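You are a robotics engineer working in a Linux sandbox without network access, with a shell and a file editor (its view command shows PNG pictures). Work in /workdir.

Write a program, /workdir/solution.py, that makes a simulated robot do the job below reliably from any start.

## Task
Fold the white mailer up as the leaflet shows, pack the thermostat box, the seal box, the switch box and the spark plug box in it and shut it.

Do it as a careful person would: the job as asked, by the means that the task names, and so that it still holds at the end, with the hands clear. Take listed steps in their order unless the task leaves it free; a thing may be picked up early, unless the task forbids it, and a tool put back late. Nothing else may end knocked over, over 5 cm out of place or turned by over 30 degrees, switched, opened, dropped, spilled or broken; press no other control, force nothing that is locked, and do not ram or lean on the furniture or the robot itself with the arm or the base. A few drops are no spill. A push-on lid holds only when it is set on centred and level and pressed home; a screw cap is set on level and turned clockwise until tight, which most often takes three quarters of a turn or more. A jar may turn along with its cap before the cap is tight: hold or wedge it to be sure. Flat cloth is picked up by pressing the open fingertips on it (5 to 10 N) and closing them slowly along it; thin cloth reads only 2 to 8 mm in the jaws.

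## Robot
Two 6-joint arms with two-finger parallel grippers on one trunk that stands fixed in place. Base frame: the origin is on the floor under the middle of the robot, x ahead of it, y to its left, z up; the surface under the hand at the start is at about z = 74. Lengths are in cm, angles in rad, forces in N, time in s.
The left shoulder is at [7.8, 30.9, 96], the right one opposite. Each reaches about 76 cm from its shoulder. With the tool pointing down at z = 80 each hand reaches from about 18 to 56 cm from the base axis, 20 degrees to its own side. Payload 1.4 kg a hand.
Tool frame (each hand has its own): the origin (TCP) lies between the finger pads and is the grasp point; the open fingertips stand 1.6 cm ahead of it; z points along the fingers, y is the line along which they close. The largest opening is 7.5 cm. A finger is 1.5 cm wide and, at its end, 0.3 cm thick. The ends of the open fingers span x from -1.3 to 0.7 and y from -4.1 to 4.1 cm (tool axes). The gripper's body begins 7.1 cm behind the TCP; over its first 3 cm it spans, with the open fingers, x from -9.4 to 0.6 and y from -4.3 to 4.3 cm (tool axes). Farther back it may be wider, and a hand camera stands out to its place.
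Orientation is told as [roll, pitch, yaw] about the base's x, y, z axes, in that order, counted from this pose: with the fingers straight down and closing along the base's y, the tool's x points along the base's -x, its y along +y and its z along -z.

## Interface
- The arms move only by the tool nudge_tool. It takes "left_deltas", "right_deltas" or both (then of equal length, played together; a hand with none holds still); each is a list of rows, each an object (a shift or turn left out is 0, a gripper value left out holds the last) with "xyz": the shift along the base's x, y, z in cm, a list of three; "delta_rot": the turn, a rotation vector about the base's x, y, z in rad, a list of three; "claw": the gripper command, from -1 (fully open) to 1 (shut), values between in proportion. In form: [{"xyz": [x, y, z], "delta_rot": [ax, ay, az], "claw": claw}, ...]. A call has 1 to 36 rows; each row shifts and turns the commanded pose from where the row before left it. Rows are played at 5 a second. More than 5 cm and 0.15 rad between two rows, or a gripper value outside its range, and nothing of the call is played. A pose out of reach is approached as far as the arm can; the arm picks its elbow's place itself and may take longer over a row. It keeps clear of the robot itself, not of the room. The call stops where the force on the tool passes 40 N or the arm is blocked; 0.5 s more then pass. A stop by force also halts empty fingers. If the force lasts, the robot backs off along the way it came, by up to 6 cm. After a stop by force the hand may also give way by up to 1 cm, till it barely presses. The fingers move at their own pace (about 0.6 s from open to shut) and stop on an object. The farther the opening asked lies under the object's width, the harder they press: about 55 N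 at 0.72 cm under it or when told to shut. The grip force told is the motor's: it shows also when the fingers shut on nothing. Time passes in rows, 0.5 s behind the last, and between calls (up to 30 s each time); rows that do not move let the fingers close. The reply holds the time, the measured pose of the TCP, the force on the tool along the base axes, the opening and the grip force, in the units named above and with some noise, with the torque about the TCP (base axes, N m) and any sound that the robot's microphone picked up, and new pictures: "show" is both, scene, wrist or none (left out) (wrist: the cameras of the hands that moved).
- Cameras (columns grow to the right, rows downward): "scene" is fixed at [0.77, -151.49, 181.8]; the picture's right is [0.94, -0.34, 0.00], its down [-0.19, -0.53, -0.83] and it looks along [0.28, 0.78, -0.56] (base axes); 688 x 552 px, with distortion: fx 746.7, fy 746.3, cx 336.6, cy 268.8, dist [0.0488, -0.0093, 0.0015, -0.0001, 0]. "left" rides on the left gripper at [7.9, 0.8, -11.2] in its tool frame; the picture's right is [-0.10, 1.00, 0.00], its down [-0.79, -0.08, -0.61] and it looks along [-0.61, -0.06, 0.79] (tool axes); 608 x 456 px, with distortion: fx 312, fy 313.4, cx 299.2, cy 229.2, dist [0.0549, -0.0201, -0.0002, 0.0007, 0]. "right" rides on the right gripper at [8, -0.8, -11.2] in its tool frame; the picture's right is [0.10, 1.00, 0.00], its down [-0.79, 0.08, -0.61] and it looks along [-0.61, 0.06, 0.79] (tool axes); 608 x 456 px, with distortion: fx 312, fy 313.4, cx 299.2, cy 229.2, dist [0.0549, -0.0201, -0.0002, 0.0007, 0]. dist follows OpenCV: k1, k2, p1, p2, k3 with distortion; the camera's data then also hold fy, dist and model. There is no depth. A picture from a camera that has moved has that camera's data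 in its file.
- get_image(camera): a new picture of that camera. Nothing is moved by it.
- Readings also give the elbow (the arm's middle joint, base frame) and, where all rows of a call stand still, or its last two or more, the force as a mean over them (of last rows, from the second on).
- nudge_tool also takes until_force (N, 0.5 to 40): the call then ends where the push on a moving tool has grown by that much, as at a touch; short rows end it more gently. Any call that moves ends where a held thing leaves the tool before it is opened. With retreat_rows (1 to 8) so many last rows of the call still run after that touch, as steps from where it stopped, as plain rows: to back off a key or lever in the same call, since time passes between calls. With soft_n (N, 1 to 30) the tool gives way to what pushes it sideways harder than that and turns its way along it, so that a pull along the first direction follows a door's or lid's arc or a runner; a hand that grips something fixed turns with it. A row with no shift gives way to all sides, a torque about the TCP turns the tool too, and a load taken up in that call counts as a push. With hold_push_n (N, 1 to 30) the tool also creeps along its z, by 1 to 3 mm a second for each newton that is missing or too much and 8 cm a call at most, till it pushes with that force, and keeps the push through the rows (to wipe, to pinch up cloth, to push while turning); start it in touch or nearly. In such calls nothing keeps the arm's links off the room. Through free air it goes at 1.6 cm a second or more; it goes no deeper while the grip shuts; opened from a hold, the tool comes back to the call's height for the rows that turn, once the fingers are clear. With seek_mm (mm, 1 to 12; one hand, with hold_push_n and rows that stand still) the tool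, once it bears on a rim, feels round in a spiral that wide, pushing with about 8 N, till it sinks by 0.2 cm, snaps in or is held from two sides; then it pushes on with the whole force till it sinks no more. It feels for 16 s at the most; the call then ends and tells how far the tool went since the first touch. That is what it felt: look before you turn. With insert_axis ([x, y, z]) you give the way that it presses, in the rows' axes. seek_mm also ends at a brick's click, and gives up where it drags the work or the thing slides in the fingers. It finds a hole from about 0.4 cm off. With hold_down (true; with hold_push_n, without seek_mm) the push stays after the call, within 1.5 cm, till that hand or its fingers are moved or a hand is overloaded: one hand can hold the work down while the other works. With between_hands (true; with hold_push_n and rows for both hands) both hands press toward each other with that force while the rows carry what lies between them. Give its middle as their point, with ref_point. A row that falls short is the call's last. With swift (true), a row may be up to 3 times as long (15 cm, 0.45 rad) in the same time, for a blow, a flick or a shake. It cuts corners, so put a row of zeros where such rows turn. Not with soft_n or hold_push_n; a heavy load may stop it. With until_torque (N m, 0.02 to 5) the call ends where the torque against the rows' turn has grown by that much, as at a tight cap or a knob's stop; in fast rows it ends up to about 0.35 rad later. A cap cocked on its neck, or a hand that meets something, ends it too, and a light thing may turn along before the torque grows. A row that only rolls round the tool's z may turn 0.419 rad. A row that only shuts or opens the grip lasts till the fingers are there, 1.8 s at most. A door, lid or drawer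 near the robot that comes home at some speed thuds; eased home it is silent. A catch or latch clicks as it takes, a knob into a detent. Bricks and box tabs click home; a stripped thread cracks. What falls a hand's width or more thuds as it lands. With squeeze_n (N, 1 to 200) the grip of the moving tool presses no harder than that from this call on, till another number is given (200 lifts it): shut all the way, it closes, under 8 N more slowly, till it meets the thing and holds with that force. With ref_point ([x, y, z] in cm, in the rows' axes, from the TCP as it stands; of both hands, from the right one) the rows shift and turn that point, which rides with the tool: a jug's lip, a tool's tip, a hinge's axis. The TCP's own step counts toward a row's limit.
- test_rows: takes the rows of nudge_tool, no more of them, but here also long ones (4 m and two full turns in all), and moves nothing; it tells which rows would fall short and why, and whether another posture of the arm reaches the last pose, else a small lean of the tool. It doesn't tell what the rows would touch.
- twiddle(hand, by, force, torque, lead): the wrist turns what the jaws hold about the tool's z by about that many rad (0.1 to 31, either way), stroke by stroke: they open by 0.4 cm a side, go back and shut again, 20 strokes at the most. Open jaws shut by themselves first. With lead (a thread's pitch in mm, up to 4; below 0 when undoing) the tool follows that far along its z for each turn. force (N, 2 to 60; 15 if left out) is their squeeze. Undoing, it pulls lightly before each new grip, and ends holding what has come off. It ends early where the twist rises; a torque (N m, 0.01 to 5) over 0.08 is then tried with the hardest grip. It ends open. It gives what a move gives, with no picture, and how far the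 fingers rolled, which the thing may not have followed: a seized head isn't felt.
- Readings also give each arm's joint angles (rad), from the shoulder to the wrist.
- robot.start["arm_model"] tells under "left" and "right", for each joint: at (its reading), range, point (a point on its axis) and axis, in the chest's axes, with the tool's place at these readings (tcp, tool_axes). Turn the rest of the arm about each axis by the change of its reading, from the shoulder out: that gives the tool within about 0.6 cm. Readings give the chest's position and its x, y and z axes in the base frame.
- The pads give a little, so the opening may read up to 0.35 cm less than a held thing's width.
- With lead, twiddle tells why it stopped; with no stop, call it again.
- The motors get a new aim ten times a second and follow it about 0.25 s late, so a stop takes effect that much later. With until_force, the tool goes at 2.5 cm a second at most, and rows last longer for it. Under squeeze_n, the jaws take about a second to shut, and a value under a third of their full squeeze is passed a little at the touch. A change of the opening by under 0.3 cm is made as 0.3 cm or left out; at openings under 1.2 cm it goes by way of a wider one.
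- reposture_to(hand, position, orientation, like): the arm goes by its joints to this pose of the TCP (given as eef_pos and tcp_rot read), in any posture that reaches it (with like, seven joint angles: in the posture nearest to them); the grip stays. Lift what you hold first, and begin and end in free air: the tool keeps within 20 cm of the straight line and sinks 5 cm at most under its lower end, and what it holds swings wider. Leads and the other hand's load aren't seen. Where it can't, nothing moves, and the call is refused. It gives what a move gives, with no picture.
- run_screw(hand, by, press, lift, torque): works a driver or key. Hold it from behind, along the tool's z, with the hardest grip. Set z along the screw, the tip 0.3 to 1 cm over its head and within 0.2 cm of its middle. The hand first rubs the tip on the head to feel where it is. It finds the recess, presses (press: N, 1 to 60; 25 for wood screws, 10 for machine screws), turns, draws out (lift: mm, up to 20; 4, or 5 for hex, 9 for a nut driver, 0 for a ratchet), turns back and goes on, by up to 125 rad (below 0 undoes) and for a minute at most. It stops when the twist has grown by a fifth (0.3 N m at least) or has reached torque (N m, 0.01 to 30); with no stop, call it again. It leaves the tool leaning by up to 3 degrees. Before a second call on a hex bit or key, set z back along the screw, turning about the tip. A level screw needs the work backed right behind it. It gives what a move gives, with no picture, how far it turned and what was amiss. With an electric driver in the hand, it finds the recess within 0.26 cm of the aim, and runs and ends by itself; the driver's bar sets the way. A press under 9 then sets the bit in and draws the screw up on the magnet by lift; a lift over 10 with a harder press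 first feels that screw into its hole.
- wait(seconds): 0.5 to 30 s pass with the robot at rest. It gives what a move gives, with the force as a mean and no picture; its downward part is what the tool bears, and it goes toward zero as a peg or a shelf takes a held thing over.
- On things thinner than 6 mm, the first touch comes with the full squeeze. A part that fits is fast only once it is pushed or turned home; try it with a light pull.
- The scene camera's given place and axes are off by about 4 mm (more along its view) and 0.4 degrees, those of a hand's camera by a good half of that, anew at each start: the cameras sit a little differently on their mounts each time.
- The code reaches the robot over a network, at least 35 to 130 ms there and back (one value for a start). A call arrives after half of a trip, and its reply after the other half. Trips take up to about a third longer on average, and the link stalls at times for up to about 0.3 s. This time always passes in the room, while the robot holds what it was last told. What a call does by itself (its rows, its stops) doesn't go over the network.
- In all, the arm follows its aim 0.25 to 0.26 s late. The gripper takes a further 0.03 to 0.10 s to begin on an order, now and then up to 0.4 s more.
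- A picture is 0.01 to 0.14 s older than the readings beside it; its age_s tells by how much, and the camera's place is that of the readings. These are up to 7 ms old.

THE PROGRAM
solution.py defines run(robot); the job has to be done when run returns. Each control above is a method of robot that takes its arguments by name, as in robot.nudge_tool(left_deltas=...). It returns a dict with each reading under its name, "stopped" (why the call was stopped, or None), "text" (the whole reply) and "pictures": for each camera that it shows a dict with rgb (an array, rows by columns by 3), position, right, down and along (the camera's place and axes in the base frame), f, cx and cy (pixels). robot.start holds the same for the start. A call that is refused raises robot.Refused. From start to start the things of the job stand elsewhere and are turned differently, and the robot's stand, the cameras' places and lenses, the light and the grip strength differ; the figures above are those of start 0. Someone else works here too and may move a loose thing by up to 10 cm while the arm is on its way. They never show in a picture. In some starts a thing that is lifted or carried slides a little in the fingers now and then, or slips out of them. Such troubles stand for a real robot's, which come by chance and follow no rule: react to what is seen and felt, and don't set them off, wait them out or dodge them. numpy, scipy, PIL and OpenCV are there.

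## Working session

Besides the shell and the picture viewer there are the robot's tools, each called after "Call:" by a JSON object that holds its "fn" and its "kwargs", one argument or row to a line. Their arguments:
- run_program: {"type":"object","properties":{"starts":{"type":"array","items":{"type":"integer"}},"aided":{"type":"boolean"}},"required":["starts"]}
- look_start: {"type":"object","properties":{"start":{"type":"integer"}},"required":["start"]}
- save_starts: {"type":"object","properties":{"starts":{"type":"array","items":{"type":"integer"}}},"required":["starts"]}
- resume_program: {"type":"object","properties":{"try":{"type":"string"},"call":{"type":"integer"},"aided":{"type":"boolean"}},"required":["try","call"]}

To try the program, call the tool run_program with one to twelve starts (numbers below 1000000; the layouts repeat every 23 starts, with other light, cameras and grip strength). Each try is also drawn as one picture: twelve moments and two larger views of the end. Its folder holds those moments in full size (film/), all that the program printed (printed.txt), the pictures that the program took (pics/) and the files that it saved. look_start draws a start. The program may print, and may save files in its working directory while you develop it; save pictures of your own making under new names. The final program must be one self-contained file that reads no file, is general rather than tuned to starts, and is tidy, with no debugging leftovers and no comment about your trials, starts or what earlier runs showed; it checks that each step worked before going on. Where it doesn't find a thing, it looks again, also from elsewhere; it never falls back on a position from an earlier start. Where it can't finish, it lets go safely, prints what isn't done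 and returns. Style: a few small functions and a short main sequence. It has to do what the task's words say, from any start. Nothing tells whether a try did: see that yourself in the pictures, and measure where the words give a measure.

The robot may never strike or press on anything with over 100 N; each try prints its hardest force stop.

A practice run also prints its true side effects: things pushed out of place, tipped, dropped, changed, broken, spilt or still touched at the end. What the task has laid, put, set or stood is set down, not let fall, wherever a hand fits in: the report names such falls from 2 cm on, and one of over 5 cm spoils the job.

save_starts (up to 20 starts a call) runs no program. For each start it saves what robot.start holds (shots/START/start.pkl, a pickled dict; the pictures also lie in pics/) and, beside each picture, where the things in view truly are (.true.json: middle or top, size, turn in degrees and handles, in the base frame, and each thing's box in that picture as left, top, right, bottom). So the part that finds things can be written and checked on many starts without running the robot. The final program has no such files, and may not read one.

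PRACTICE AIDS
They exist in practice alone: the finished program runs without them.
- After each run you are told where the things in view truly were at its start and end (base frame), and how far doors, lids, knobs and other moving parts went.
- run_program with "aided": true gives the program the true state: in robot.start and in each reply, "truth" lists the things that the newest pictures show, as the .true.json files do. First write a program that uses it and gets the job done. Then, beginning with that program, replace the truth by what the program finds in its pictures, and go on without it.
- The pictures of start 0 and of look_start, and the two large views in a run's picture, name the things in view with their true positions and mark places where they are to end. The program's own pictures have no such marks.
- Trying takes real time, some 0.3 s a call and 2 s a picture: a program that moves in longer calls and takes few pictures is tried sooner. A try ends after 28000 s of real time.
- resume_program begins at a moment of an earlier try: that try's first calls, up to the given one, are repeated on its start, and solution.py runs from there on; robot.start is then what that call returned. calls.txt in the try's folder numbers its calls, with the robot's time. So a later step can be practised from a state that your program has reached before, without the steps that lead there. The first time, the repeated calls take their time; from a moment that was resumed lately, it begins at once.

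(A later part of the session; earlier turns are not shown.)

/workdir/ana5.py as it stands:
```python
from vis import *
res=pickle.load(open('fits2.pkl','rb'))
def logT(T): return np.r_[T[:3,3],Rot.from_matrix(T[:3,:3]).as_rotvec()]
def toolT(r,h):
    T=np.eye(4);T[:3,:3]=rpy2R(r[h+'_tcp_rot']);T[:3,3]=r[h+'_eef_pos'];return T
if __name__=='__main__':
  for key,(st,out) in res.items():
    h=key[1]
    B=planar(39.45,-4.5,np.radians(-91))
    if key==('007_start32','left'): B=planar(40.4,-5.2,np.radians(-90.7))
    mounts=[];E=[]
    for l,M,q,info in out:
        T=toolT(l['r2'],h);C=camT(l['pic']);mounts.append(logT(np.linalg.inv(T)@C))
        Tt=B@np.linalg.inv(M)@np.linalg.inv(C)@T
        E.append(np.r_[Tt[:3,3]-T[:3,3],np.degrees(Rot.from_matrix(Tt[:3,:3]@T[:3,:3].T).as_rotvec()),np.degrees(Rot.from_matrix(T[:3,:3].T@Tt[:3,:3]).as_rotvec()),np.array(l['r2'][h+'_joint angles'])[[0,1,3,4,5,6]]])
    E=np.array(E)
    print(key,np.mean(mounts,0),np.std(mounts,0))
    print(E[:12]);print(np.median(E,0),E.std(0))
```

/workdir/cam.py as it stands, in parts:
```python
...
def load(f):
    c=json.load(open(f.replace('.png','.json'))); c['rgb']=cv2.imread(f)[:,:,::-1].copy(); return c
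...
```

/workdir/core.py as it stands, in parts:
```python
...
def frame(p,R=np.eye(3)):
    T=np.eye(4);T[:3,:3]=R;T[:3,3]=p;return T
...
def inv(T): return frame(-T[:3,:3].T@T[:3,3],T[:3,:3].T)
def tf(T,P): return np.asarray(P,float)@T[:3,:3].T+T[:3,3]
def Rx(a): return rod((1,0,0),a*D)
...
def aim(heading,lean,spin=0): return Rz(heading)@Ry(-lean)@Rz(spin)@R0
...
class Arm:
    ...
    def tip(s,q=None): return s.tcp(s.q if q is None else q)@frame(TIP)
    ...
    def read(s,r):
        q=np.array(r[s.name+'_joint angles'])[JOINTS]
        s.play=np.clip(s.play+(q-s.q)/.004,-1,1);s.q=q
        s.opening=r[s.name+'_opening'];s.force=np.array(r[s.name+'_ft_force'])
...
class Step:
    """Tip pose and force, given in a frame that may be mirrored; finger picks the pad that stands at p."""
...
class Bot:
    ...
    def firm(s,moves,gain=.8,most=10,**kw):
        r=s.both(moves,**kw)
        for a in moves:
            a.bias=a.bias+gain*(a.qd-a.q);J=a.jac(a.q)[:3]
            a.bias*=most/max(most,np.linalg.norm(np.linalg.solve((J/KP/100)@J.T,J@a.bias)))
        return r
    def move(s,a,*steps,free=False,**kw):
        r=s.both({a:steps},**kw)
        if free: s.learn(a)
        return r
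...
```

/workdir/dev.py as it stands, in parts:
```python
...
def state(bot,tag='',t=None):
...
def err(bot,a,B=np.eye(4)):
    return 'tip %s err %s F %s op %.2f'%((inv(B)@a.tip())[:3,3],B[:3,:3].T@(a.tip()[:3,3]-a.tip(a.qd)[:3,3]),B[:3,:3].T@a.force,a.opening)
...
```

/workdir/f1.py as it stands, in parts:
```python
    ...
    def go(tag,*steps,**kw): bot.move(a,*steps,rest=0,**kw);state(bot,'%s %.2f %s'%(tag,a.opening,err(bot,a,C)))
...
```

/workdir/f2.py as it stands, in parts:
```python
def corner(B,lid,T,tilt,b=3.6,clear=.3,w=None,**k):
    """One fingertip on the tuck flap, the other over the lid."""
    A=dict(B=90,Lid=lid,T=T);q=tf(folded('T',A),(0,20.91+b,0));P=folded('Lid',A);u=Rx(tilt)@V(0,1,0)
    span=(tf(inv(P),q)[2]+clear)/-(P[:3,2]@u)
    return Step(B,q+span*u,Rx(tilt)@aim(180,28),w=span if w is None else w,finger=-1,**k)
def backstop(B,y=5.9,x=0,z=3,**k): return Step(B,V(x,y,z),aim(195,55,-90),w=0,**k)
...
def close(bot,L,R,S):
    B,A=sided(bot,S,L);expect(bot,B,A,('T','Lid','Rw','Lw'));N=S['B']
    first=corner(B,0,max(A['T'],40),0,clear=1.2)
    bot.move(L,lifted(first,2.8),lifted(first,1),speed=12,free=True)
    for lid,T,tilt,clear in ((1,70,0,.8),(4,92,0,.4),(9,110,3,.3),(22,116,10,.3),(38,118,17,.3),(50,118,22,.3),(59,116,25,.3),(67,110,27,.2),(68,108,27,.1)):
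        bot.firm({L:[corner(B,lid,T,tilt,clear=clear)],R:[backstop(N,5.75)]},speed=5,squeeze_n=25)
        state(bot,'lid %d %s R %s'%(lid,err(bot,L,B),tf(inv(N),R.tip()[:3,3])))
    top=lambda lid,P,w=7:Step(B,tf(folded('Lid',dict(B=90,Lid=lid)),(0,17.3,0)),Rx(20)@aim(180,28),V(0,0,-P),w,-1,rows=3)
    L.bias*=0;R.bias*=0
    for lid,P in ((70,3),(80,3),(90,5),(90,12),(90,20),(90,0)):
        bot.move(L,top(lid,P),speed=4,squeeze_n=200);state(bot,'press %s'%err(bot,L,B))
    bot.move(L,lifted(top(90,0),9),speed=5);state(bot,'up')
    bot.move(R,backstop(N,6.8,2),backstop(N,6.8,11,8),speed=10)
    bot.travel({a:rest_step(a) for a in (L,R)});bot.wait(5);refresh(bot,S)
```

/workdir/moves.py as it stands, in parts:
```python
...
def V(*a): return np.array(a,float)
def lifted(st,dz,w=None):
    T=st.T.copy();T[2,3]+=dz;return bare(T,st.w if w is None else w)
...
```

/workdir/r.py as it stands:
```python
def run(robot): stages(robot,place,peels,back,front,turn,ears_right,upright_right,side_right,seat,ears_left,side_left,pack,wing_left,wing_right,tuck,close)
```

```bash
cd /workdir; sed -i "s/if k in last and k\[-1\] not in 'ti' and/if k in last and/" v1; ./v1 tuck | grep -v " goal " | cut -c1-200
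```

```text
# tuck
stop [41.1, 0.2] yaw -92.0 B=90 Lbe=89 Lid=-4 Lw=89 Rbe=89 Ri=96 Ro=90 Rt=84 Rw=91 T=23
fold tip [2.36 5.01 16.46] err [-0.41 -0.4 -0.2] F [1.66 -1.16 5.4] op 0.22 [41.0, 0.3, 74.6] yaw -93.0 tilt 5 T=57
fold tip [2.38 5.15 15.63] err [-0.1 -0.47 -0.44] F [-0.28 0.51 4.7] op 0.22 [41.1, 0.3, 74.8] yaw -93.0 tilt 7 T=89
held 
back [41.4, 0.2, 74.3] yaw -93.0 tilt 1 Lid=1 T=53
look [41.4, 0.2] yaw -93.0 B=90 F=90 Lbe=89 Lid=1 Rbe=89 Ri=96 Ro=90 Rt=84 Rw=91 T=49
CHECKPOINT tuck 355
# close
lid 1 tip [-0.12 3.95 17.44] err [-0.17 0.19 0.35] F [-2.35 4.93 2.3] op 4.30 R [-0.07 6.01 2.95] Lid=4 T=60
lid 4 tip [-0.11 3.01 16.27] err [-0.36 -0.11 0.61] F [-1.83 5.2 4.3] op 4.30 R [-0.06 5.97 3.08] Lid=7 T=75
lid 9 tip [-0.18 1.95 14.79] err [-0.12 -0.33 0.5] F [-0.01 3.71 4.8] op 4.01 R [-0.03 5.99 3.08] Lid=12 T=95
lid 22 tip [-0.12 0.57 13.17] err [-0.13 -0.21 0.23] F [-1.73 1.29 4.1] op 4.01 R [0.06 5.93 3.] Lid=23 T=109
lid 38 tip [-0.2 -0.01 11.43] err [-0.2 0.68 0.29] F [-1.69 2.19 2.4] op 3.98 R [0.23 5.6 3.06] Lid=25 T=124
lid 50 tip [-0.22 -0.68 10.28] err [-0.22 0.75 0.63] F [-0.81 1.74 2.4] op 4.03 R [0.16 5.72 3.41] Lid=34 T=126
lid 59 tip [-0.3 -1.26 8.89] err [-0.27 0.5 0.28] F [1.39 -0.27 6.5] op 4.39 R [0.05 5.71 3.55] Lid=45 
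lid 67 tip [-0.22 -2.12 7.28] err [-0.22 0.03 -0.09] F [-0.23 -0.49 5.2] op 4.84 R [-0.04 5.97 3.44] [41.3, 0.2] yaw -92.0 Lid=61 T=117
lid 68 tip [-0.22 -2.13 7.24] err [-0.22 0.16 0.02] F [-0.18 0.41 5.1] op 4.84 R [-0.19 6.3 3.25] Lfe=89 
press tip [-0.29 -3.13 7.85] err [-0.15 1.12 0.93] F [-0.28 0.42 0.8] op 6.82 [40.6, 0.3] yaw -92.0 Lid=49 T=92
press tip [-0.33 -2.95 7.55] err [-0.3 1.38 1.41] F [2.53 -1.43 9.6] op 6.84 T=95
press tip [-0.43 -2.69 6.8] err [-0.58 1.67 1.89] F [2.74 -1.15 11.2] op 6.88 Lid=53 T=101
press tip [-0.3 -2.9 6.48] err [-0.33 1.56 1.58] F [4.55 -1.14 19.8] op 6.86 
press tip [0.19 -3.46 5.27] err [0.22 0.99 0.34] F [4.21 2.08 24.4] op 6.95 [40.6, 0.3] yaw -91.0 Lid=62 Lo=90 T=106
press tip [-0.26 -2.86 6.11] err [-0.3 1.8 1.4] F [3.95 -1.11 8.4] op 7.00 F=88 
up [39.0, 0.3] yaw -91.0 Lid=30 T=68
look [40.4, 1.3] yaw -100.0 Lbe=90 Lfe=89 Li=98 Lo=90 Lt=81 Lw=89 Ro=90 Rt=84 Rw=90
CHECKPOINT close 376
```

```bash
cd /workdir; python3 - <<'E'
s=open('f2.py').read()
i=s.index("    for lid,T,tilt,clear in");j=s.index("    bot.move(R,backstop(N,6.8,2)")
s=s[:i]+'''    def go(tag,st,**kw):
        bot.firm({L:[st],R:[backstop(N,5.8)]},speed=5,**kw);T=inv(B)@L.tip();m=np.sign(np.linalg.det(B))
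        state(bot,'%s f %s r %s op %.2f F %s R %.1f'%(tag,tf(T,[0,m*L.opening/2,0])[1:],tf(T,[0,-m*L.opening/2,0])[1:],L.opening,(B[:3,:3].T@L.force)[1:],tf(inv(N),R.tip()[:3,3])[1]))
    for lid,T,tilt,clear in ((1,70,0,.8),(4,92,0,.4),(9,108,3,.3),(22,112,10,.3),(38,114,17,.3),(50,115,22,.3),(58,115,24,.3)):
        go(lid,corner(B,lid,T,tilt,clear=clear,F=Rx(lid)@V(0,-2,0)),squeeze_n=25)
    pair=lambda y,z,tilt,w,P=0:Step(B,V(0,y,z),Rx(tilt)@aim(180,28),V(0,0,-P),w,1,rows=3)
    for args in ((-4.1,6.9,15,4.6,2),(-4.7,6.7,6,4.6,3),(-5.4,6.9,-8,4.6,4)): go('fun',pair(*args))
    L.bias*=0;R.bias*=0
    top=lambda P:Step(B,V(0,-1.3,6.1),Rx(-10)@aim(180,28),V(0,0,-P),4.6,-1,rows=3)
    for P in (8,15,22,0):
        bot.move(L,top(P),speed=4,squeeze_n=200);state(bot,'press %s'%err(bot,L,B))
    bot.move(L,lifted(top(0),9),speed=5);state(bot,'up')
'''+s[j:]
open('f2.py','w').write(s)
E
CK=runs/047_start9/ck_tuck.pkl MG=MOCK ./mk moves.py e14.py e15.py e16.py e17.py f1.py f2.py r.py | grep -v "{'r B': (0.0, 'f...')}"
```

```text
call 355
time 37.99999999999999 calls 18
```

Call:
{"fn": "resume_program", "kwargs": {
  "try": "047_start9",
  "call": 355,
  "aided": true
}}

```text
start 9: the program ran to its end; ended at 664 s after 14 calls; force stops 0; side effects: parcel lid is still touched; parcel flap is still touched; picture: runs/048_start9/film.png
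truly, at the start (base frame, cm): white mailer middle [39.4, -4.5, 74.1], turned -91.0 degrees; thermostat box middle [35.1, 28.5, 75.3], turned 165.0 degrees; white mailer inside top [39.8, -4.5, 74.3], turned -91.0 degrees; seal box middle [52.8, 32.2, 74.9], turned -61.0 degrees; switch box middle [40.7, -30.8, 75.3], turned 60.0 degrees; spark plug box middle [45.7, -41.7, 75.1], turned 151.0 degrees; white mailer right front ear middle [31.3, -15.0, 74.1], turned to -0.0 degrees (shut 90.0, open 0.0); white mailer front wall middle [31.4, -4.3, 74.1], turned to 0.0 degrees (shut 90.0, open 0.0); white mailer right outer wall middle [39.2, -16.2, 74.1], turned to -0.0 degrees (shut 90.0, open 0.0); white mailer right wall top middle [39.1, -19.4, 74.1], turned to -0.0 degrees (shut 90.0, open 0.0); white mailer right inner wall middle [39.0, -22.6, 74.1], turned to -0.0 degrees (shut 90.0, open 0.0); white mailer right back ear middle [47.1, -15.4, 74.1], turned to 0.0 degrees (shut 90.0, open 0.0); white mailer back wall middle [47.5, -4.7, 74.1], turned to -0.0 degrees (shut 90.0, open 0.0); white mailer left front ear middle [31.8, 6.5, 74.1], turned to -0.0 degrees (shut 90.0, open 0.0); white mailer left outer wall middle [39.7, 7.3, 74.1], turned to -0.0 degrees (shut 90.0, open 0.0); white mailer left wall top middle [39.8, 10.5, 74.1], turned to -0.0 degrees (shut 90.0, open 0.0)
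truly, at the end (base frame, cm): white mailer middle [41.5, 0.2, 74.1], turned -92.0 degrees; thermostat box middle [27.4, 39.1, 75.3], turned 166.0 degrees; seal box middle [41.4, 4.4, 75.2], turned -3.0 degrees; switch box middle [41.4, -2.8, 75.6], turned -2.0 degrees; spark plug box middle [41.4, -3.0, 78.0], turned -93.0 degrees; white mailer back wall middle [46.6, 0.0, 77.1], turned to 90.8 degrees (shut 90.0, open 0.0); white mailer lid middle [42.5, 0.2, 82.9], turned to 53.2 degrees (shut 90.0, open 0.0); white mailer tuck flap middle [38.4, 0.4, 83.3], turned to 124.8 degrees (shut 90.0, open 0.0); white mailer left lid wing middle [41.6, 8.0, 81.2], turned to 88.6 degrees (shut 90.0, open 0.0); white mailer right back ear middle [44.0, -8.4, 76.9], turned to 89.5 degrees (shut 90.0, open 0.0); white mailer right lid wing middle [40.9, -7.5, 81.2], turned to 88.2 degrees (shut 90.0, open 0.0); white mailer front wall middle [36.3, 0.5, 77.0], turned to 89.6 degrees (shut 90.0, open 0.0); white mailer right inner wall middle [41.1, -7.9, 77.2], turned to 95.7 degrees (shut 90.0, open 0.0); white mailer right wall top middle [41.1, -8.3, 80.0], turned to 83.6 degrees (shut 90.0, open 0.0); white mailer right outer wall middle [41.1, -8.6, 77.1], turned to 89.6 degrees (shut 90.0, open 0.0); white mailer right front ear middle [38.2, -8.1, 76.9], turned to 89.4 degrees (shut 90.0, open 0.0)
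truly, parts that move: white mailer right front ear turns from 90 (shut) to 0 (open) degrees: -0 at the start, -0 to 89.4 on the way, 89.4 at the end; white mailer front wall turns from 90 (shut) to 0 (open) degrees: 0 at the start, 0 to 89.6 on the way, 89.6 at the end; white mailer right outer wall turns from 90 (shut) to 0 (open) degrees: -0 at the start, -0 to 89.6 on the way, 89.6 at the end; white mailer right wall top turns from 90 (shut) to 0 (open) degrees: -0 at the start, -0 to 83.6 on the way, 83.6 at the end; white mailer right inner wall turns from 90 (shut) to 0 (open) degrees: -0 at the start, -0 to 95.7 on the way, 95.7 at the end; white mailer right back ear turns from 90 (shut) to 0 (open) degrees: 0 at the start, 0 to 89.5 on the way, 89.5 at the end; white mailer back wall turns from 90 (shut) to 0 (open) degrees: -0 at the start, -0 to 91.3 on the way, 90.8 at the end; white mailer left front ear turns from 90 (shut) to 0 (open) degrees: -0 at the start, -0 to -0 on the way, -0 at the end
FAIL short
```

```bash
cd /workdir; ./v1 close | grep -v " goal " | cut -c1-200
```

```text
# close
1 f [0.66 17.28] r [4.95 17.07] op 4.30 F [5.75 2.4] R 6.0 [41.3, 0.2] yaw -92.0 B=90 F=90 Lid=6 Lw=89 Rbe=89 Ri=96 Ro=90 Rt=84 Rw=91 T=62
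4 f [-0.12 16.] r [4.18 15.86] op 4.30 F [4.96 2.8] R 6.0 Lid=8 T=79
9 f [-0.24 14.51] r [3.77 14.66] op 4.01 F [4.14 3.7] R 6.0 T=99
22 f [-0.94 13.02] r [2.99 13.79] op 4.01 F [3.51 3.3] R 5.9 Lid=13 T=114
38 f [-1.97 11.04] r [1.84 12.35] op 4.03 F [2.6 3.9] R 5.7 Lid=24 T=122
50 f [-3.15 9.21] r [0.64 10.83] op 4.12 F [1.64 2.9] R 5.7 Lid=40 
58 f [-3.53 7.92] r [0.54 9.8] op 4.48 F [-1.94 6.6] R 5.7 Lid=47 Rw=89 
fun f [-2.86 7.52] r [1.39 8.88] op 4.46 F [-3.36 5.1] R 5.9 [41.5, 0.3] yaw -92.0 Rfe=89 T=130
fun f [-3.51 7.31] r [0.92 7.97] op 4.48 F [-2.26 6.2] R 6.2 Lid=60 T=127
fun f [-3.39 8.7] r [1.17 8.44] op 4.57 F [-3.04 12.9] R 6.2 Lid=52 
press tip [-0.37 -1.02 8.65] err [-0.37 2.54 2.16] F [2.93 -3.26 15.] op 4.57 
press tip [-0.27 -1.15 8.46] err [-0.28 2.4 1.95] F [2.84 -4.96 20.9] op 4.61 [41.5, 0.2] yaw -92.0 
 >> ['stops so far: 1', 'stopped in row 4 (left hand): the arm was blocked (hand on something outside); the commanded pose is now the measured one']
FAIL short
```

```bash
cd /workdir; python3 - <<'E'
s=open('f2.py').read()
s=s.replace("    first=corner(B,0","    B=B@frame([0,-.4,-.3]);first=corner(B,0")
i=s.index("    for args in");j=s.index("    L.bias*=0")
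s=s[:i]+'''    for args in ((-4.2,7.1,20,4.2,2),(-4.4,6.9,17,3.7,3),(-5.9,7,8,5.2,3),(-6.5,6,3,5.2,4)): go('fun',pair(*args))
'''+s[j:]
s=s.replace("Rx(-10)@aim(180,28),V(0,0,-P),4.6","Rx(3)@aim(180,28),V(0,0,-P),5.2")
open('f2.py','w').write(s)
E
CK=runs/047_start9/ck_tuck.pkl MG=MOCK ./mk moves.py e14.py e15.py e16.py e17.py f1.py f2.py r.py | grep -v "{'r B': (0.0, 'f...')}"
```

```text
call 355
time 38.599999999999994 calls 19
```

Call:
{"fn": "resume_program", "kwargs": {
  "try": "047_start9",
  "call": 355,
  "aided": true
}}

```text
start 9: the program ran to its end; ended at 685 s after 25 calls; force stops 0; side effects: none; picture: runs/049_start9/film.png
truly, at the start (base frame, cm): white mailer middle [39.4, -4.5, 74.1], turned -91.0 degrees; thermostat box middle [35.1, 28.5, 75.3], turned 165.0 degrees; white mailer inside top [39.8, -4.5, 74.3], turned -91.0 degrees; seal box middle [52.8, 32.2, 74.9], turned -61.0 degrees; switch box middle [40.7, -30.8, 75.3], turned 60.0 degrees; spark plug box middle [45.7, -41.7, 75.1], turned 151.0 degrees; white mailer right front ear middle [31.3, -15.0, 74.1], turned to -0.0 degrees (shut 90.0, open 0.0); white mailer front wall middle [31.4, -4.3, 74.1], turned to 0.0 degrees (shut 90.0, open 0.0); white mailer right outer wall middle [39.2, -16.2, 74.1], turned to -0.0 degrees (shut 90.0, open 0.0); white mailer right wall top middle [39.1, -19.4, 74.1], turned to -0.0 degrees (shut 90.0, open 0.0); white mailer right inner wall middle [39.0, -22.6, 74.1], turned to -0.0 degrees (shut 90.0, open 0.0); white mailer right back ear middle [47.1, -15.4, 74.1], turned to 0.0 degrees (shut 90.0, open 0.0); white mailer back wall middle [47.5, -4.7, 74.1], turned to -0.0 degrees (shut 90.0, open 0.0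); white mailer left front ear middle [31.8, 6.5, 74.1], turned to -0.0 degrees (shut 90.0, open 0.0); white mailer left outer wall middle [39.7, 7.3, 74.1], turned to -0.0 degrees (shut 90.0, open 0.0); white mailer left wall top middle [39.8, 10.5, 74.1], turned to -0.0 degrees (shut 90.0, open 0.0)
truly, at the end (base frame, cm): white mailer middle [40.7, 0.7, 74.1], turned -92.0 degrees; thermostat box middle [27.4, 39.1, 75.3], turned 166.0 degrees; white mailer inside top [41.1, 0.7, 74.3], turned -92.0 degrees; seal box middle [40.6, 5.0, 75.2], turned -2.0 degrees; switch box middle [40.7, -2.3, 75.6], turned -1.0 degrees; spark plug box middle [40.7, -2.6, 78.0], turned -92.0 degrees; white mailer left wall top middle [40.9, 9.2, 80.0], turned to 81.1 degrees (shut 90.0, open 0.0); nail brush middle [55.9, -45.0, 75.7], turned -85.0 degrees; white mailer left outer wall middle [40.9, 9.6, 77.1], turned to 89.6 degrees (shut 90.0, open 0.0); white mailer right wall top middle [40.5, -7.8, 80.0], turned to 83.6 degrees (shut 90.0, open 0.0); white mailer left inner wall middle [40.9, 8.9, 77.2], turned to 98.1 degrees (shut 90.0, open 0.0); white mailer right outer wall middle [40.5, -8.1, 77.1], turned to 89.6 degrees (shut 90.0, open 0.0); white mailer right front ear middle [37.5, -7.7, 76.9], turned to 89.4 degrees (shut 90.0, open 0.0); white mailer right inner wall middle [40.5, -7.4, 77.2], turned to 95.7 degrees (shut 90.0, open 0.0); white mailer right lid wing middle [40.6, -7.0, 77.6], turned to 90.0 degrees (shut 90.0, open 0.0); white mailer right back ear middle [43.3, -7.9, 76.9], turned to 89.5 degrees (shut 90.0, open 0.0)
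truly, parts that move: white mailer right front ear turns from 90 (shut) to 0 (open) degrees: -0 at the start, -0 to 89.4 on the way, 89.4 at the end; white mailer front wall turns from 90 (shut) to 0 (open) degrees: 0 at the start, 0 to 89.6 on the way, 89.2 at the end; white mailer right outer wall turns from 90 (shut) to 0 (open) degrees: -0 at the start, -0 to 89.6 on the way, 89.6 at the end; white mailer right wall top turns from 90 (shut) to 0 (open) degrees: -0 at the start, -0 to 83.6 on the way, 83.6 at the end; white mailer right inner wall turns from 90 (shut) to 0 (open) degrees: -0 at the start, -0 to 95.7 on the way, 95.7 at the end; white mailer right back ear turns from 90 (shut) to 0 (open) degrees: 0 at the start, 0 to 89.5 on the way, 89.5 at the end; white mailer back wall turns from 90 (shut) to 0 (open) degrees: -0 at the start, -0 to 91.3 on the way, 91.2 at the end; white mailer left front ear turns from 90 (shut) to 0 (open) degrees: -0 at the start, -0 to 89.4 on the way, 89.4 at the end
```

```bash
cd /workdir; ./v1 close | grep -v " goal " | cut -c1-200
```

```text
# close
1 f [0.56 17.28] r [4.85 17.07] op 4.30 F [5.45 2.3] R 6.0 [41.3, 0.2] yaw -92.0 B=90 Lbe=90 Li=98 Lid=7 Rbe=90 Ri=96 Ro=90 Rt=84 Rw=91 T=67
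4 f [-0.1 16.04] r [4.2 15.91] op 4.30 F [4.77 2.9] R 6.0 Lid=9 T=81
9 f [0.09 14.62] r [4.09 14.83] op 4.01 F [4.16 3.5] R 6.1 T=102
22 f [-1.21 12.94] r [2.73 13.68] op 4.01 F [2.96 3.8] R 5.9 Lid=19 T=111
38 f [-2.11 10.93] r [1.72 12.19] op 4.03 F [2.63 4.3] R 5.6 Lid=30 Lt=81 T=120
50 f [-3.33 8.97] r [0.47 10.57] op 4.12 F [1.23 3.7] R 5.6 F=90 Lid=46 T=117
58 f [-3.77 7.69] r [0.33 9.52] op 4.48 F [0.28 6.7] R 5.6 Lid=56 
 >> ['stopped in row 4 (left hand): the held thing left the tool; the commanded pose is now the measured one']
 forces [-1.3 0.8 3.2] [-0.6 0. 0.4]
fun f [-3.39 7.7] r [0.41 9.22] op 4.09 F [-4.78 4.7] R 5.8 [41.5, 0.2] yaw -92.0 Lid=58 T=120
 >> ['stopped in row 4 (left hand): the held thing left the tool; the commanded pose is now the measured one']
 forces [-2.2 0.1 2.8] [0.2 -0.1 -0.2]
fun f [-3.68 6.87] r [-0.2 8.06] op 3.67 F [-2.55 4.] R 6.0 [41.4, 0.2] yaw -92.0 Lid=70 T=122
fun f [-4.98 6.85] r [0.12 7.72] op 5.18 F [-2.41 2.4] R 5.9 [41.4, 0.3] yaw -92.0 Lid=72 T=103
fun f [-6.09 5.95] r [-0.92 6.28] op 5.18 F [-2.42 3.3] R 5.6 [40.7, 0.7] yaw -92.0 Lfe=89 Lid=89 T=91
press tip [0.32 -3.56 5.75] err [0.19 0.25 -0.23] F [0.11 0.19 13.] op 5.17 Lid=91 T=88
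press tip [0.42 -3.71 5.59] err [0.33 0.1 -0.36] F [1.58 -0.48 20.5] op 5.17 
press tip [0.65 -4.05 5.3] err [0.64 -0.16 -0.67] F [3.12 0.34 23.9] op 5.18 
press tip [0.22 -3.53 5.78] err [0.21 0.47 -0.04] F [1.27 1.34 4.3] op 5.17 
up 
look Lbe=90 Lfe=89 Li=98 Lo=90 Lt=81 Rfe=89 Ri=96 Ro=90 Rt=84
CHECKPOINT close 380
```

```bash
cd /workdir; tail -9 runs/049_start9/log.txt | cut -c1-260; python3 - <<'E'
import cv2,glob,numpy as np
fs=[sorted(glob.glob('runs/049_start9/pics/*scene.png'))[-1]]+sorted(glob.glob('runs/049_start9/film/*.png'))[-4:-1]
print(fs)
ims=[cv2.resize(cv2.imread(f)[150:350,180:420],None,fx=2.5,fy=2.5,interpolation=cv2.INTER_CUBIC) for f in fs]
cv2.imwrite('/tmp/a.png',np.vstack([np.hstack(ims[:2]),np.hstack(ims[2:])]))
E
```

```text
fun f [-4.98  6.85] r [0.12 7.72] op 5.18 F [-2.41  2.4 ] R 5.9 t=661 [41.4, 0.3, 74.1] yaw -92.0 tilt 0 B=91 F=90 Li=98 Lid=72 Lt=81 Rbe=90 Ri=96 Rt=84 Rw=90 T=103
fun f [-6.09  5.95] r [-0.92  6.28] op 5.18 F [-2.42  3.3 ] R 5.6 t=662 [40.7, 0.7, 74.1] yaw -92.0 tilt 0 B=91 F=89 Lfe=89 Li=98 Lid=89 Lt=81 Rbe=90 Ri=96 Rw=90 T=91
press tip [ 0.32 -3.56  5.75] err [ 0.19  0.25 -0.23] F [ 0.11  0.19 13.  ] op 5.17 t=664 [40.7, 0.7, 74.1] yaw -92.0 tilt 0 B=91 F=89 Lfe=89 Li=98 Lid=91 Lt=81 Rbe=90 Ri=96 Rw=90 T=88
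press tip [ 0.42 -3.71  5.59] err [ 0.33  0.1  -0.36] F [ 1.58 -0.48 20.5 ] op 5.17 t=665 [40.7, 0.7, 74.1] yaw -92.0 tilt 0 B=91 F=89 Lfe=89 Li=98 Lid=92 Lt=81 Rbe=90 Ri=96 Rw=90 T=88
press tip [ 0.65 -4.05  5.3 ] err [ 0.64 -0.16 -0.67] F [ 3.12  0.34 23.9 ] op 5.18 t=666 [40.7, 0.7, 74.1] yaw -92.0 tilt 0 B=91 F=89 Lfe=89 Li=98 Lid=92 Lt=81 Rbe=90 Ri=96 Rw=90 T=88
press tip [ 0.22 -3.53  5.78] err [ 0.21  0.47 -0.04] F [1.27 1.34 4.3 ] op 5.17 t=668 [40.7, 0.7, 74.1] yaw -92.0 tilt 0 B=91 F=89 Lfe=89 Li=98 Lid=92 Lt=81 Rbe=90 Ri=96 Rw=90 T=88
up             t=670 [40.7, 0.7, 74.1] yaw -92.0 tilt 0 B=91 Lbe=90 Li=98 Lid=91 Rbe=90 Ri=96 Ro=90 Rt=84 Rw=90 T=88
look           t=685 [40.7, 0.7, 74.1] yaw -92.0 tilt 0 Lbe=90 Lfe=89 Li=98 Lo=90 Lt=81 Rfe=89 Ri=96 Ro=90 Rt=84
CHECKPOINT close 380
['runs/049_start9/pics/434_scene.png', 'runs/049_start9/film/08_685s.png', 'runs/049_start9/film/09_685s.png', 'runs/049_start9/film/10_685s.png']
```

View /tmp/a.png

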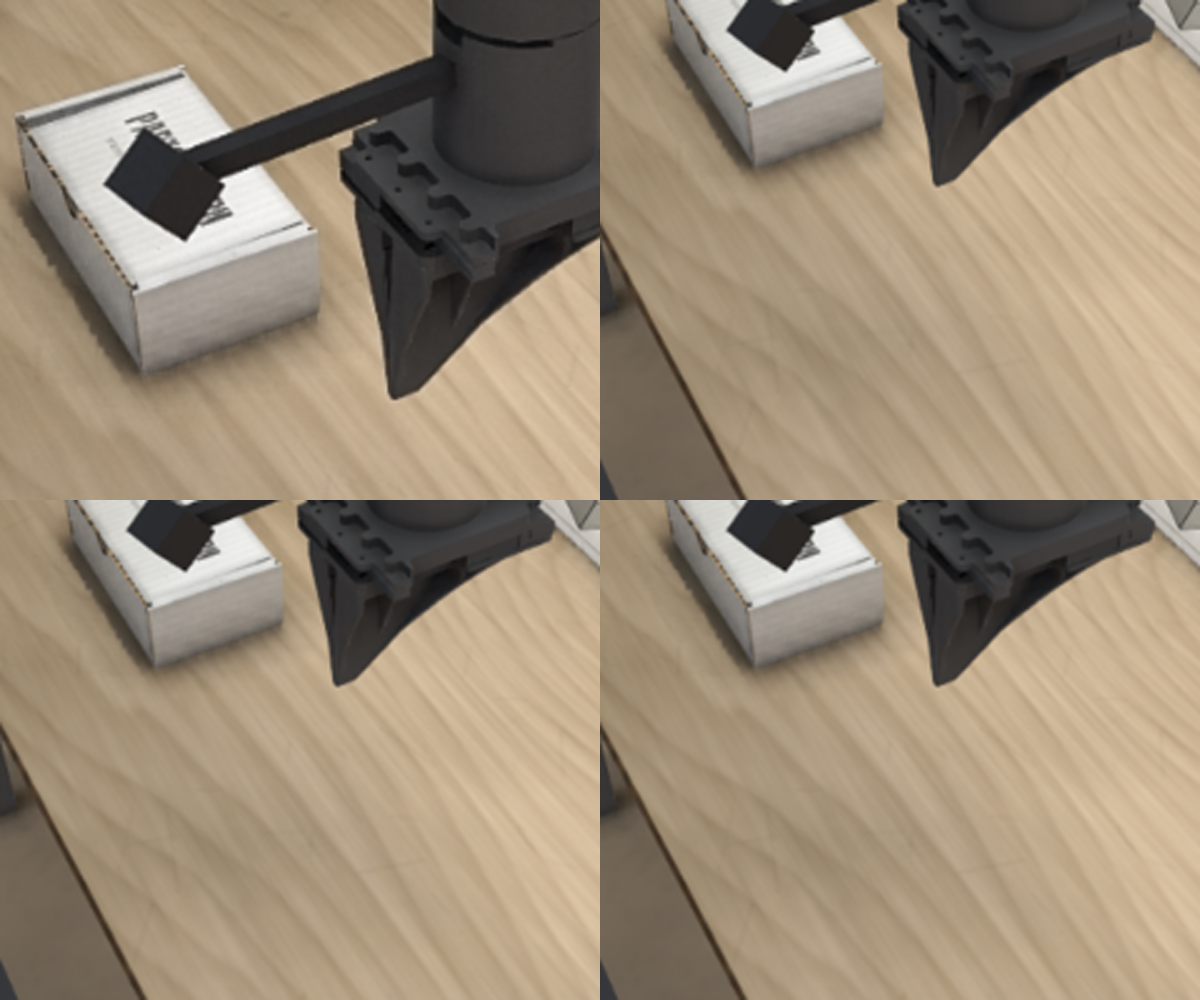

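```bash
cd /workdir; cat vis.py cam.py ana6.py; cat show_truth.py; ls shots/9 shots/9/pics
```

```text
from lib1 import *
def half_outline():
    notch=[(1.1*np.sin(a),-10.85+1.1*np.cos(a)) for a in np.linspace(0,np.pi/2,5)]
    wing=[(7.85,11.22),(8.9,11.42),(10,12.03),(11.1,13.1),(12,14.3),(12.7,15.42)]
    corner=[(5.03+2.3*np.cos(a),23.8+2.3*np.sin(a)) for a in np.linspace(0,np.pi/2,5)]
    return notch+[(8.6,-10.85),(8.6,-10.72),(10.85,-10.55),(13.3,-9.13),(13.3,-5.85),(12.9,-5.41),(8.6,-5.4),(8.6,-5.1),(9.4,-5.24),(14.8,-5.24),(14.8,-4.8),(20.95,-4.55),
      (20.95,-.9),(21.2,-.8),(21.2,.8),(20.95,.9),(20.95,4.55),(14.8,4.8),(14.8,5.24),(9.4,5.24),(8.6,5.1),(8.6,5.4),(12.9,5.41),(13.3,5.85),(13.3,9.13),(10.85,10.55),(8.6,10.72),(8.6,10.85),(7.85,11.0)]+wing+[(12.7,18.5),(7.85,20.15),(7.85,20.9),(7.35,20.9)]+corner+[(0,26.1)]
H=np.array(half_outline()); OUT=np.vstack([H,H[-2:0:-1]*[-1,1]])
SLOTS=[np.array([(s*8.18-.22,-1.05),(s*8.18-.22,1.05),(s*8.18+.22,1.05),(s*8.18+.22,-1.05)]) for s in(-1,1)]
def sample(polys,step=0.4):
    P=[];N=[];I=[]
    k=0
    for poly in polys:
        for a,b in zip(poly,np.roll(poly,-1,0)):
            L=np.linalg.norm(b-a);k+=1
            if L<0.35: continue
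            n=max(1,int(L/step));t=(b-a)/L
            for u in (np.arange(n)+.5)/n: P.append(a+u*(b-a));N.append((t[1],-t[0]));I.append(k-1)
    return np.array(P),np.array(N),np.array(I)
EP,EN,EI=sample([OUT]+SLOTS)
TH=0.3
EP3=np.c_[EP,np.full(len(EP),TH)];EN3=np.c_[EN,np.zeros(len(EN))]
def camT(c):
    T=np.eye(4);T[:3,:3]=Rot.from_matrix(np.array([c['right'],c['down'],c['along']]).T).as_matrix();T[:3,3]=c['position'];return T
def pix(c,Pc):
    z=np.maximum(Pc[...,2],1e-3);x=Pc[...,0]/z;y=Pc[...,1]/z
    k1,k2,p1,p2,k3=c['dist'];r2=np.minimum(x*x+y*y,2.5);g=1+k1*r2+k2*r2**2+k3*r2**3
    return np.stack([c['cx']+c['f']*(x*g+2*p1*x*y+p2*(r2+2*x*x)),c['cy']+c['fy']*(y*g+p1*(r2+2*y*y)+2*p2*x*y)],-1)
def tf(T,P): return P@T[:3,:3].T+T[:3,3]
def se3(v):
    T=np.eye(4);T[:3,:3]=Rot.from_rotvec(v[3:]).as_matrix();T[:3,3]=v[:3];return T
def planar(x,y,yaw,z=74): return se3(np.array([x,y,z,0,0,yaw]))
def samp(im,uv):
    s=uv.shape[:-1];uv=uv.reshape(1,-1,2).astype(np.float32) if uv.ndim==2 else uv.astype(np.float32)
    return cv2.remap(im,uv[...,0],uv[...,1],cv2.INTER_LINEAR,borderMode=cv2.BORDER_REPLICATE).reshape(s)
def edge_match(c,im,dark,M,P,N,rad):
    uv=pix(c,tf(M,P));t=pix(c,tf(M,P+.05*np.cross([0,0,1],N)))-uv;o=pix(c,tf(M,P+.05*N))-uv
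    n=np.c_[t[:,1],-t[:,0]];n/=np.linalg.norm(n,axis=1)[:,None]+1e-9;n*=np.sign((n*o).sum(1))[:,None]
    h,w=im.shape
    ok=(tf(M,P)[:,2]>2)&(uv[:,0]>4)&(uv[:,0]<w-5)&(uv[:,1]>4)&(uv[:,1]<h-5)
    s=np.arange(-rad-1,rad+1.01,.5)
    L=uv[:,None]+s[None,:,None]*n[:,None]
    v=samp(im,L);g=(v[:,:-4]-v[:,4:])/(v[:,:-4]+20);s=s[2:-2]
    bad=samp(dark,L)[:,2:-2]>0
    ok&=samp(dark,uv)==0
    g2=np.where(bad,0,np.minimum(g,.25))*(1-.5*np.abs(s)/rad)
    k=g2.argmax(1);i=np.arange(len(k))
    gg=v[:,:-4]-v[:,4:]
    for _ in range(4):
        k=np.clip(k,1,len(s)-2);k=k+np.argmax(np.c_[gg[i,k-1],gg[i,k],gg[i,k+1]],1)-1
    k=np.clip(k,1,len(s)-2)
    a,b,d=gg[i,k-1],gg[i,k],gg[i,k+1]
    off=s[k]+.5*np.clip(.5*(a-d)/np.minimum(a-2*b+d,-1e-6),-1,1)
    return uv+off[:,None]*n,n,ok&(g[i,k]>.07)&~bad[i,k],ok
def fit(c,M,dark,rads=(40,30,20,12,8,5,3,3),P=EP3,N=EN3):
    im=cv2.GaussianBlur(c['rgb'][...,2].astype(np.float32),(0,0),.8)
    for rad in rads:
        tg,n,ok,vis=edge_match(c,im,dark,M,P,N,rad)
        if ok.sum()<20: return M,0,None
        for it in range(4):
            f=lambda M:((pix(c,tf(M,P[ok]))-tg[ok])*n[ok]).sum(1)
            r=f(M);J=np.stack([(f(se3(np.eye(6)[j]*1e-4)@M)-r)/1e-4 for j in range(6)],1)
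            w=1/(1+(r/(rad*.25))**2)
            Hs=J.T@(J*w[:,None])
            pr=np.diag([1,1,1,100,100,100])*rad
            M=se3(-np.linalg.solve(Hs+pr,J.T@(w*r)))@M
    good=np.abs(r)<1
    return M,good.sum()/vis.sum(),dict(tg=tg[ok],n=n[ok],idx=np.where(ok)[0],r=r,H=Hs,ngood=good.sum())
def draw(c,M,polys=None):
    im=c['rgb'][...,::-1].copy()
    Pc=tf(M,EP3)
    for p in pix(c,Pc[Pc[:,2]>2]):
        if np.abs(p).max()<2000: cv2.circle(im,tuple(int(round(a)) for a in p),1,(0,0,255),-1)
    return im
import numpy as np,cv2,json
def load(f):
    c=json.load(open(f.replace('.png','.json'))); c['rgb']=cv2.imread(f)[:,:,::-1].copy(); return c
def proj(c,P):
    d=np.asarray(P,float)-np.array(c['position'])
    z=d@np.array(c['along']);x=d@np.array(c['right'])/z;y=d@np.array(c['down'])/z
    k1,k2,p1,p2,k3=c['dist'];r2=x*x+y*y;r2c=np.minimum(r2,2.0);g=1+k1*r2c+k2*r2c**2+k3*r2c**3
    return np.stack([c['cx']+c['f']*(x*g+2*p1*x*y+p2*(r2+2*x*x)),c['cy']+c['fy']*(y*g+p1*(r2+2*y*y)+2*p2*x*y)],-1)
def ortho(c,centre,yaw,xs,ys,z,res=0.04):
    X,Y=np.meshgrid(np.arange(xs[0],xs[1],res),np.arange(ys[1],ys[0],-res))
    co,si=np.cos(yaw),np.sin(yaw)
    P=np.stack([centre[0]+co*X-si*Y,centre[1]+si*X+co*Y,np.full_like(X,z)],-1)
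    uv=proj(c,P).astype(np.float32)
    return cv2.remap(c['rgb'],uv[...,0],uv[...,1],cv2.INTER_CUBIC)
from ana5 import *
from scipy.optimize import least_squares
np.set_printoptions(precision=2,suppress=True,linewidth=220)
def Tof(p,R):
    T=np.eye(4);T[:3,:3]=R;T[:3,3]=p;return T
def grav(A,q):
    p,R,P,ax=A.fk(q,True)
    masses=[((P[1]+P[2])/2,1.2,2),((P[2]+P[3])/2,0.9,3),(P[3],.35,3),(P[4],.4,4),(P[5],.4,5),(p+R@[-4,0,-9],.6,6)]
    return np.array([sum(m*9.81*ax[j]@np.cross((c-P[j])/100,[0,0,-1]) for c,m,k in masses if k>j) for j in range(6)])
for key,(st,out) in res.items():
    h=key[1];A=Arm(st,h)
    B=planar(39.45,-4.5,np.radians(-91))
    if key==('007_start32','left'): B=planar(40.4,-5.2,np.radians(-90.7))
    if key==('007_start32','right'): out=out[:40]
    D=[];qp=None
    for l,M,ql,info in out:
        T=toolT(l['r2'],h);C=camT(l['pic']);q=np.array(l['r2'][h+'_joint angles'])[A.idx]
        s=np.zeros(6) if qp is None else np.clip((q-qp)/.02,-1,1);qp=q
        D.append((q,s,grav(A,q),T,C,M,info))
    for name,use in [('off+cam',[0,1]),('off+cam+back',[0,1,3]),('all',[0,1,2,3]),('all+base',[0,1,2,3,4]),('nocam',[0,2,3])]:
        def resid(x,raw=False):
            X=np.zeros((5,6));X[use]=x.reshape(-1,6);E=[]
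            for q,s,g,T,C,M,info in D:
                dq=(X[0]+X[2]*g+X[3]*s)/1000
                Tt=se3(X[4]*[.1,.1,.1,.001,.001,.001])@Tof(*A.fk(q+dq))@np.linalg.inv(Tof(*A.fk(q)))@T
                Ct=Tt@np.linalg.inv(T)@C@se3(X[1]*[.1,.1,.1,.001,.001,.001])
                Tm=B@np.linalg.inv(M)@np.linalg.inv(Ct)@Tt
                E.append(np.r_[Tm[:3,3]-Tt[:3,3],Rot.from_matrix(Tt[:3,:3].T@Tm[:3,:3]).as_rotvec()*20])
            if raw: return np.array(E)
            return np.r_[np.ravel(E),x*np.array([[.005]*6,[.03,.03,.03,.015,.015,.015],[.03]*6,[.02]*6,[.03]*6])[use].ravel()]
        x=np.zeros(6*len(use))
        for it in range(4):
            r=resid(x)
            if it<2: J=np.stack([(resid(x+np.eye(len(x))[j]*.1)-r)/.1 for j in range(len(x))],1)
            w=1/(1+(r/(.2 if it>1 else 9))**2)
            x=x-np.linalg.solve(J.T@(J*w[:,None]),J.T@(w*r))
        print(key,name,'rms mm/mrad',resid(x,True).std(0)*[10,10,10,50,50,50])
        if name in('all','nocam'): print(x.reshape(-1,6))
import json,glob,sys
for s in range(26):
    th={}
    for c in ['scene','left','right']:
        for t in json.load(open(f'shots/{s}/pics/000_{c}.true.json'))['things']:
            th[t['name']]=t
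    print('== ',s)
    for n in ['white mailer','white mailer inside','thermostat box','seal box','switch box','spark plug box']:
        t=th.get(n)
        if t: print('  ',n,t.get('centre',t.get('top')),t['size'],t['yaw'])
        else: print('  ',n,'--')
    others=[n for n in th if not n.startswith('white mailer') and n not in ['thermostat box','seal box','switch box','spark plug box']]
    print('   others',others, len(th))
shots/9:
pics
start.pkl

shots/9/pics:
000_left.json
000_left.png
000_left.true.json
000_right.json
000_right.png
000_right.true.json
000_scene.json
000_scene.png
000_scene.true.json
```

```bash
cd /workdir; python3 - <<'E'
import json,glob,pickle,numpy as np
for s in range(23):
    t={}
    for f in glob.glob(f'shots/{s}/pics/*.true.json'):
        d=json.load(open(f));d=d['things'] if isinstance(d,dict) else d
        for x in d:
            if 'now' not in x and 'inside' not in x['name']: t[x['name']]=x
    st=pickle.load(open(f'shots/{s}/start.pkl','rb'))
    print(s,' '.join('%s(%.0f,%.0f,%.0f)'%(k.split()[-1][:4] if 'box' not in k else k[:2].upper(),x['centre'][0],x['centre'][1],x['yaw']) for k,x in sorted(t.items(),key=lambda k:('mailer' not in k[0],'box' not in k[0],k[0]))))
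E
python3 - <<'E'
import cv2,numpy as np
ims=[cv2.resize(cv2.imread(f'/workdir/shots/{s}/pics/000_scene.png'),(400,320),interpolation=cv2.INTER_AREA) for s in (0,1,2,3,4,5,6,7,8,10,11,12)]
cv2.imwrite('/tmp/a.png',np.vstack([np.hstack(ims[i:i+4]) for i in (0,4,8)]))
E
```

```text
0 mail(49,-4,39) SE(57,29,-98) SP(41,-54,-59) SW(52,-44,-19) TH(61,18,8)
1 mail(49,-5,-63) SE(66,23,33) SP(37,-31,148) SW(49,-29,60) TH(39,33,-150) brus(61,-35,-85)
2 mail(45,7,176) SE(35,37,155) SP(60,-44,169) SW(50,-29,-33) TH(56,35,-3)
3 mail(50,5,110) SE(62,26,-100) SP(52,-39,-155) SW(38,-17,65) TH(52,25,-96)
4 mail(46,-12,-146) SE(36,11,-91) SP(31,-39,-169) SW(38,-32,127) TH(40,30,40)
5 mail(48,3,108) SE(63,32,-177) SP(42,-38,20) SW(45,-21,-170) TH(46,27,-176)
6 mail(44,12,103) SE(31,45,-75) SP(45,-38,114) SW(43,-14,-168) TH(52,46,-41)
7 mail(54,-4,101) SE(52,30,-41) SP(51,-50,117) SW(40,-26,124) TH(38,24,-26)
8 mail(47,4,-61) SE(47,25,-7) SP(41,-27,172) SW(42,-16,167) TH(50,43,147)
9 mail(39,-4,-91) SE(53,32,-61) SP(46,-42,151) SW(41,-31,60) TH(35,28,165)
10 mail(42,-3,-86) SE(53,31,-37) SP(33,-55,-136) SW(36,-35,53) TH(50,18,45) brus(56,-45,-85)
11 mail(49,-0,107) SE(44,33,-87) SP(33,-33,-158) SW(52,-46,-164) TH(30,35,179)
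12 mail(53,-2,42) SE(56,49,-167) SP(57,-30,-3) SW(40,-31,99) TH(55,26,-40)
13 mail(52,-5,65) SE(53,38,-106) SP(34,-44,144) SW(44,-42,80) TH(40,35,136)
14 mail(50,8,179) SE(47,40,47) SP(57,-27,-175) SW(53,-39,-143) TH(65,26,-122)
15 mail(42,12,-156) SE(39,37,-101) SP(32,-14,59) SW(34,-25,-8) TH(40,48,-108)
16 mail(43,-8,102) SE(31,33,50) SP(32,-36,177) SW(40,-44,-175) TH(42,23,147)
17 mail(44,4,34) SE(52,30,-32) SP(47,-27,97) SW(43,-40,122) TH(47,43,179)
18 mail(52,19,152) SE(62,33,31) SP(56,-39,6) SW(50,-21,24) TH(47,44,62)
19 mail(47,3,175) SE(47,46,31) SP(49,-43,-168) SW(39,-33,-151) TH(52,34,-110)
20 mail(49,-7,163) SE(45,33,42) SP(60,-34,-162) SW(48,-41,33) TH(42,21,-135) brus(61,-50,-85)
21 mail(47,-12,-29) SE(60,34,-171) SP(50,-35,-115) SW(36,-44,-131) TH(55,25,149)
22 mail(42,10,141) SE(44,40,-109) SP(43,-42,103) SW(25,-36,12) TH(54,27,74)
```

View /tmp/a.png

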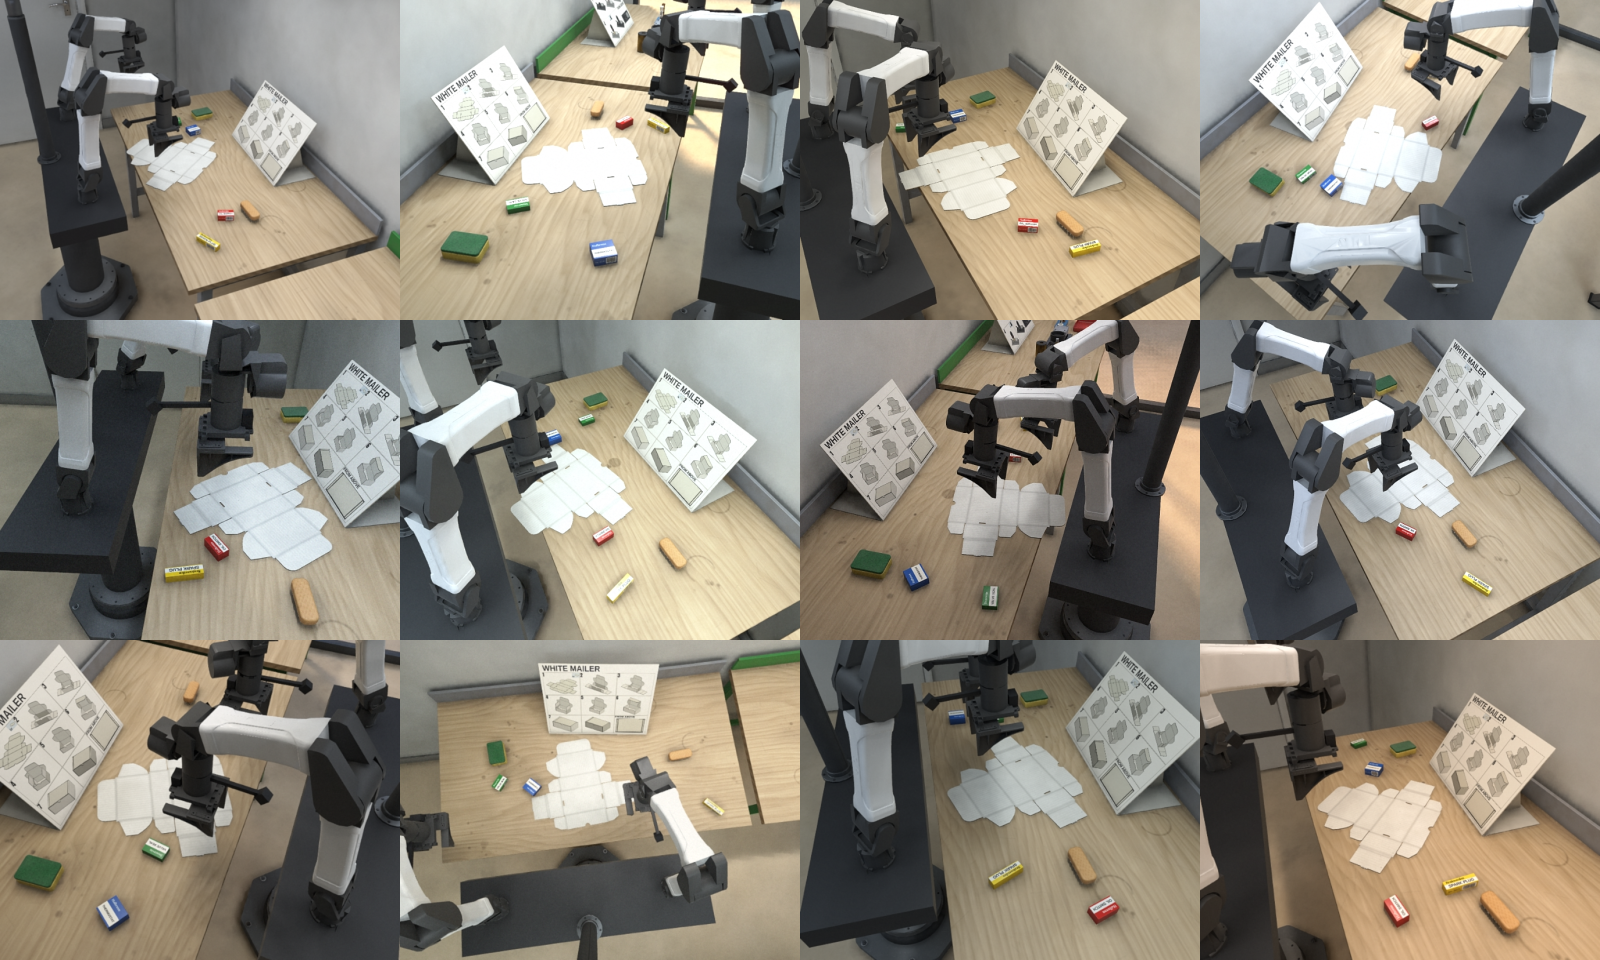

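```bash
cd /workdir; python3 - <<'E'
import cv2,numpy as np,json,glob
rows=[]
for s in (1,3,6,12):
    r=[]
    for h in ('left','right'):
        im=cv2.imread(f'shots/{s}/pics/000_{h}.png');f=cv2.GaussianBlur(im.astype(np.float32),(0,0),1)
        c=(f[...,0]-f[...,2])/(f[...,0]+f[...,2]+10)
        r+=[im,cv2.applyColorMap(np.clip((c+.4)*400,0,255).astype(np.uint8),cv2.COLORMAP_JET)]
    rows.append(np.hstack(r))
cv2.imwrite('/tmp/a.png',cv2.resize(np.vstack(rows),None,fx=.66,fy=.66,interpolation=cv2.INTER_AREA))
print(open('shots/1/pics/000_left.json').read())
zs=set()
for f in glob.glob('shots/*/pics/000_scene.true.json'):
    for x in json.load(open(f))['things']:
        if x['name']=='white mailer': zs.add((x['centre'][2],tuple(x['size'])))
print(zs)
E
```

```text
{"position": [18.05, 9.27, 110.14], "right": [0.1093, 0.994, -0.0061], "down": [0.7836, -0.0824, 0.6157], "along": [0.6116, -0.072, -0.7879], "f": 312.0, "cx": 299.2, "cy": 229.2, "fy": 313.4, "dist": [0.0549, -0.0201, -0.0002, 0.0007, 0], "model": "radial", "age_s": 0.041}
{(74.1, (17.6, 10.3, 0.3))}
```

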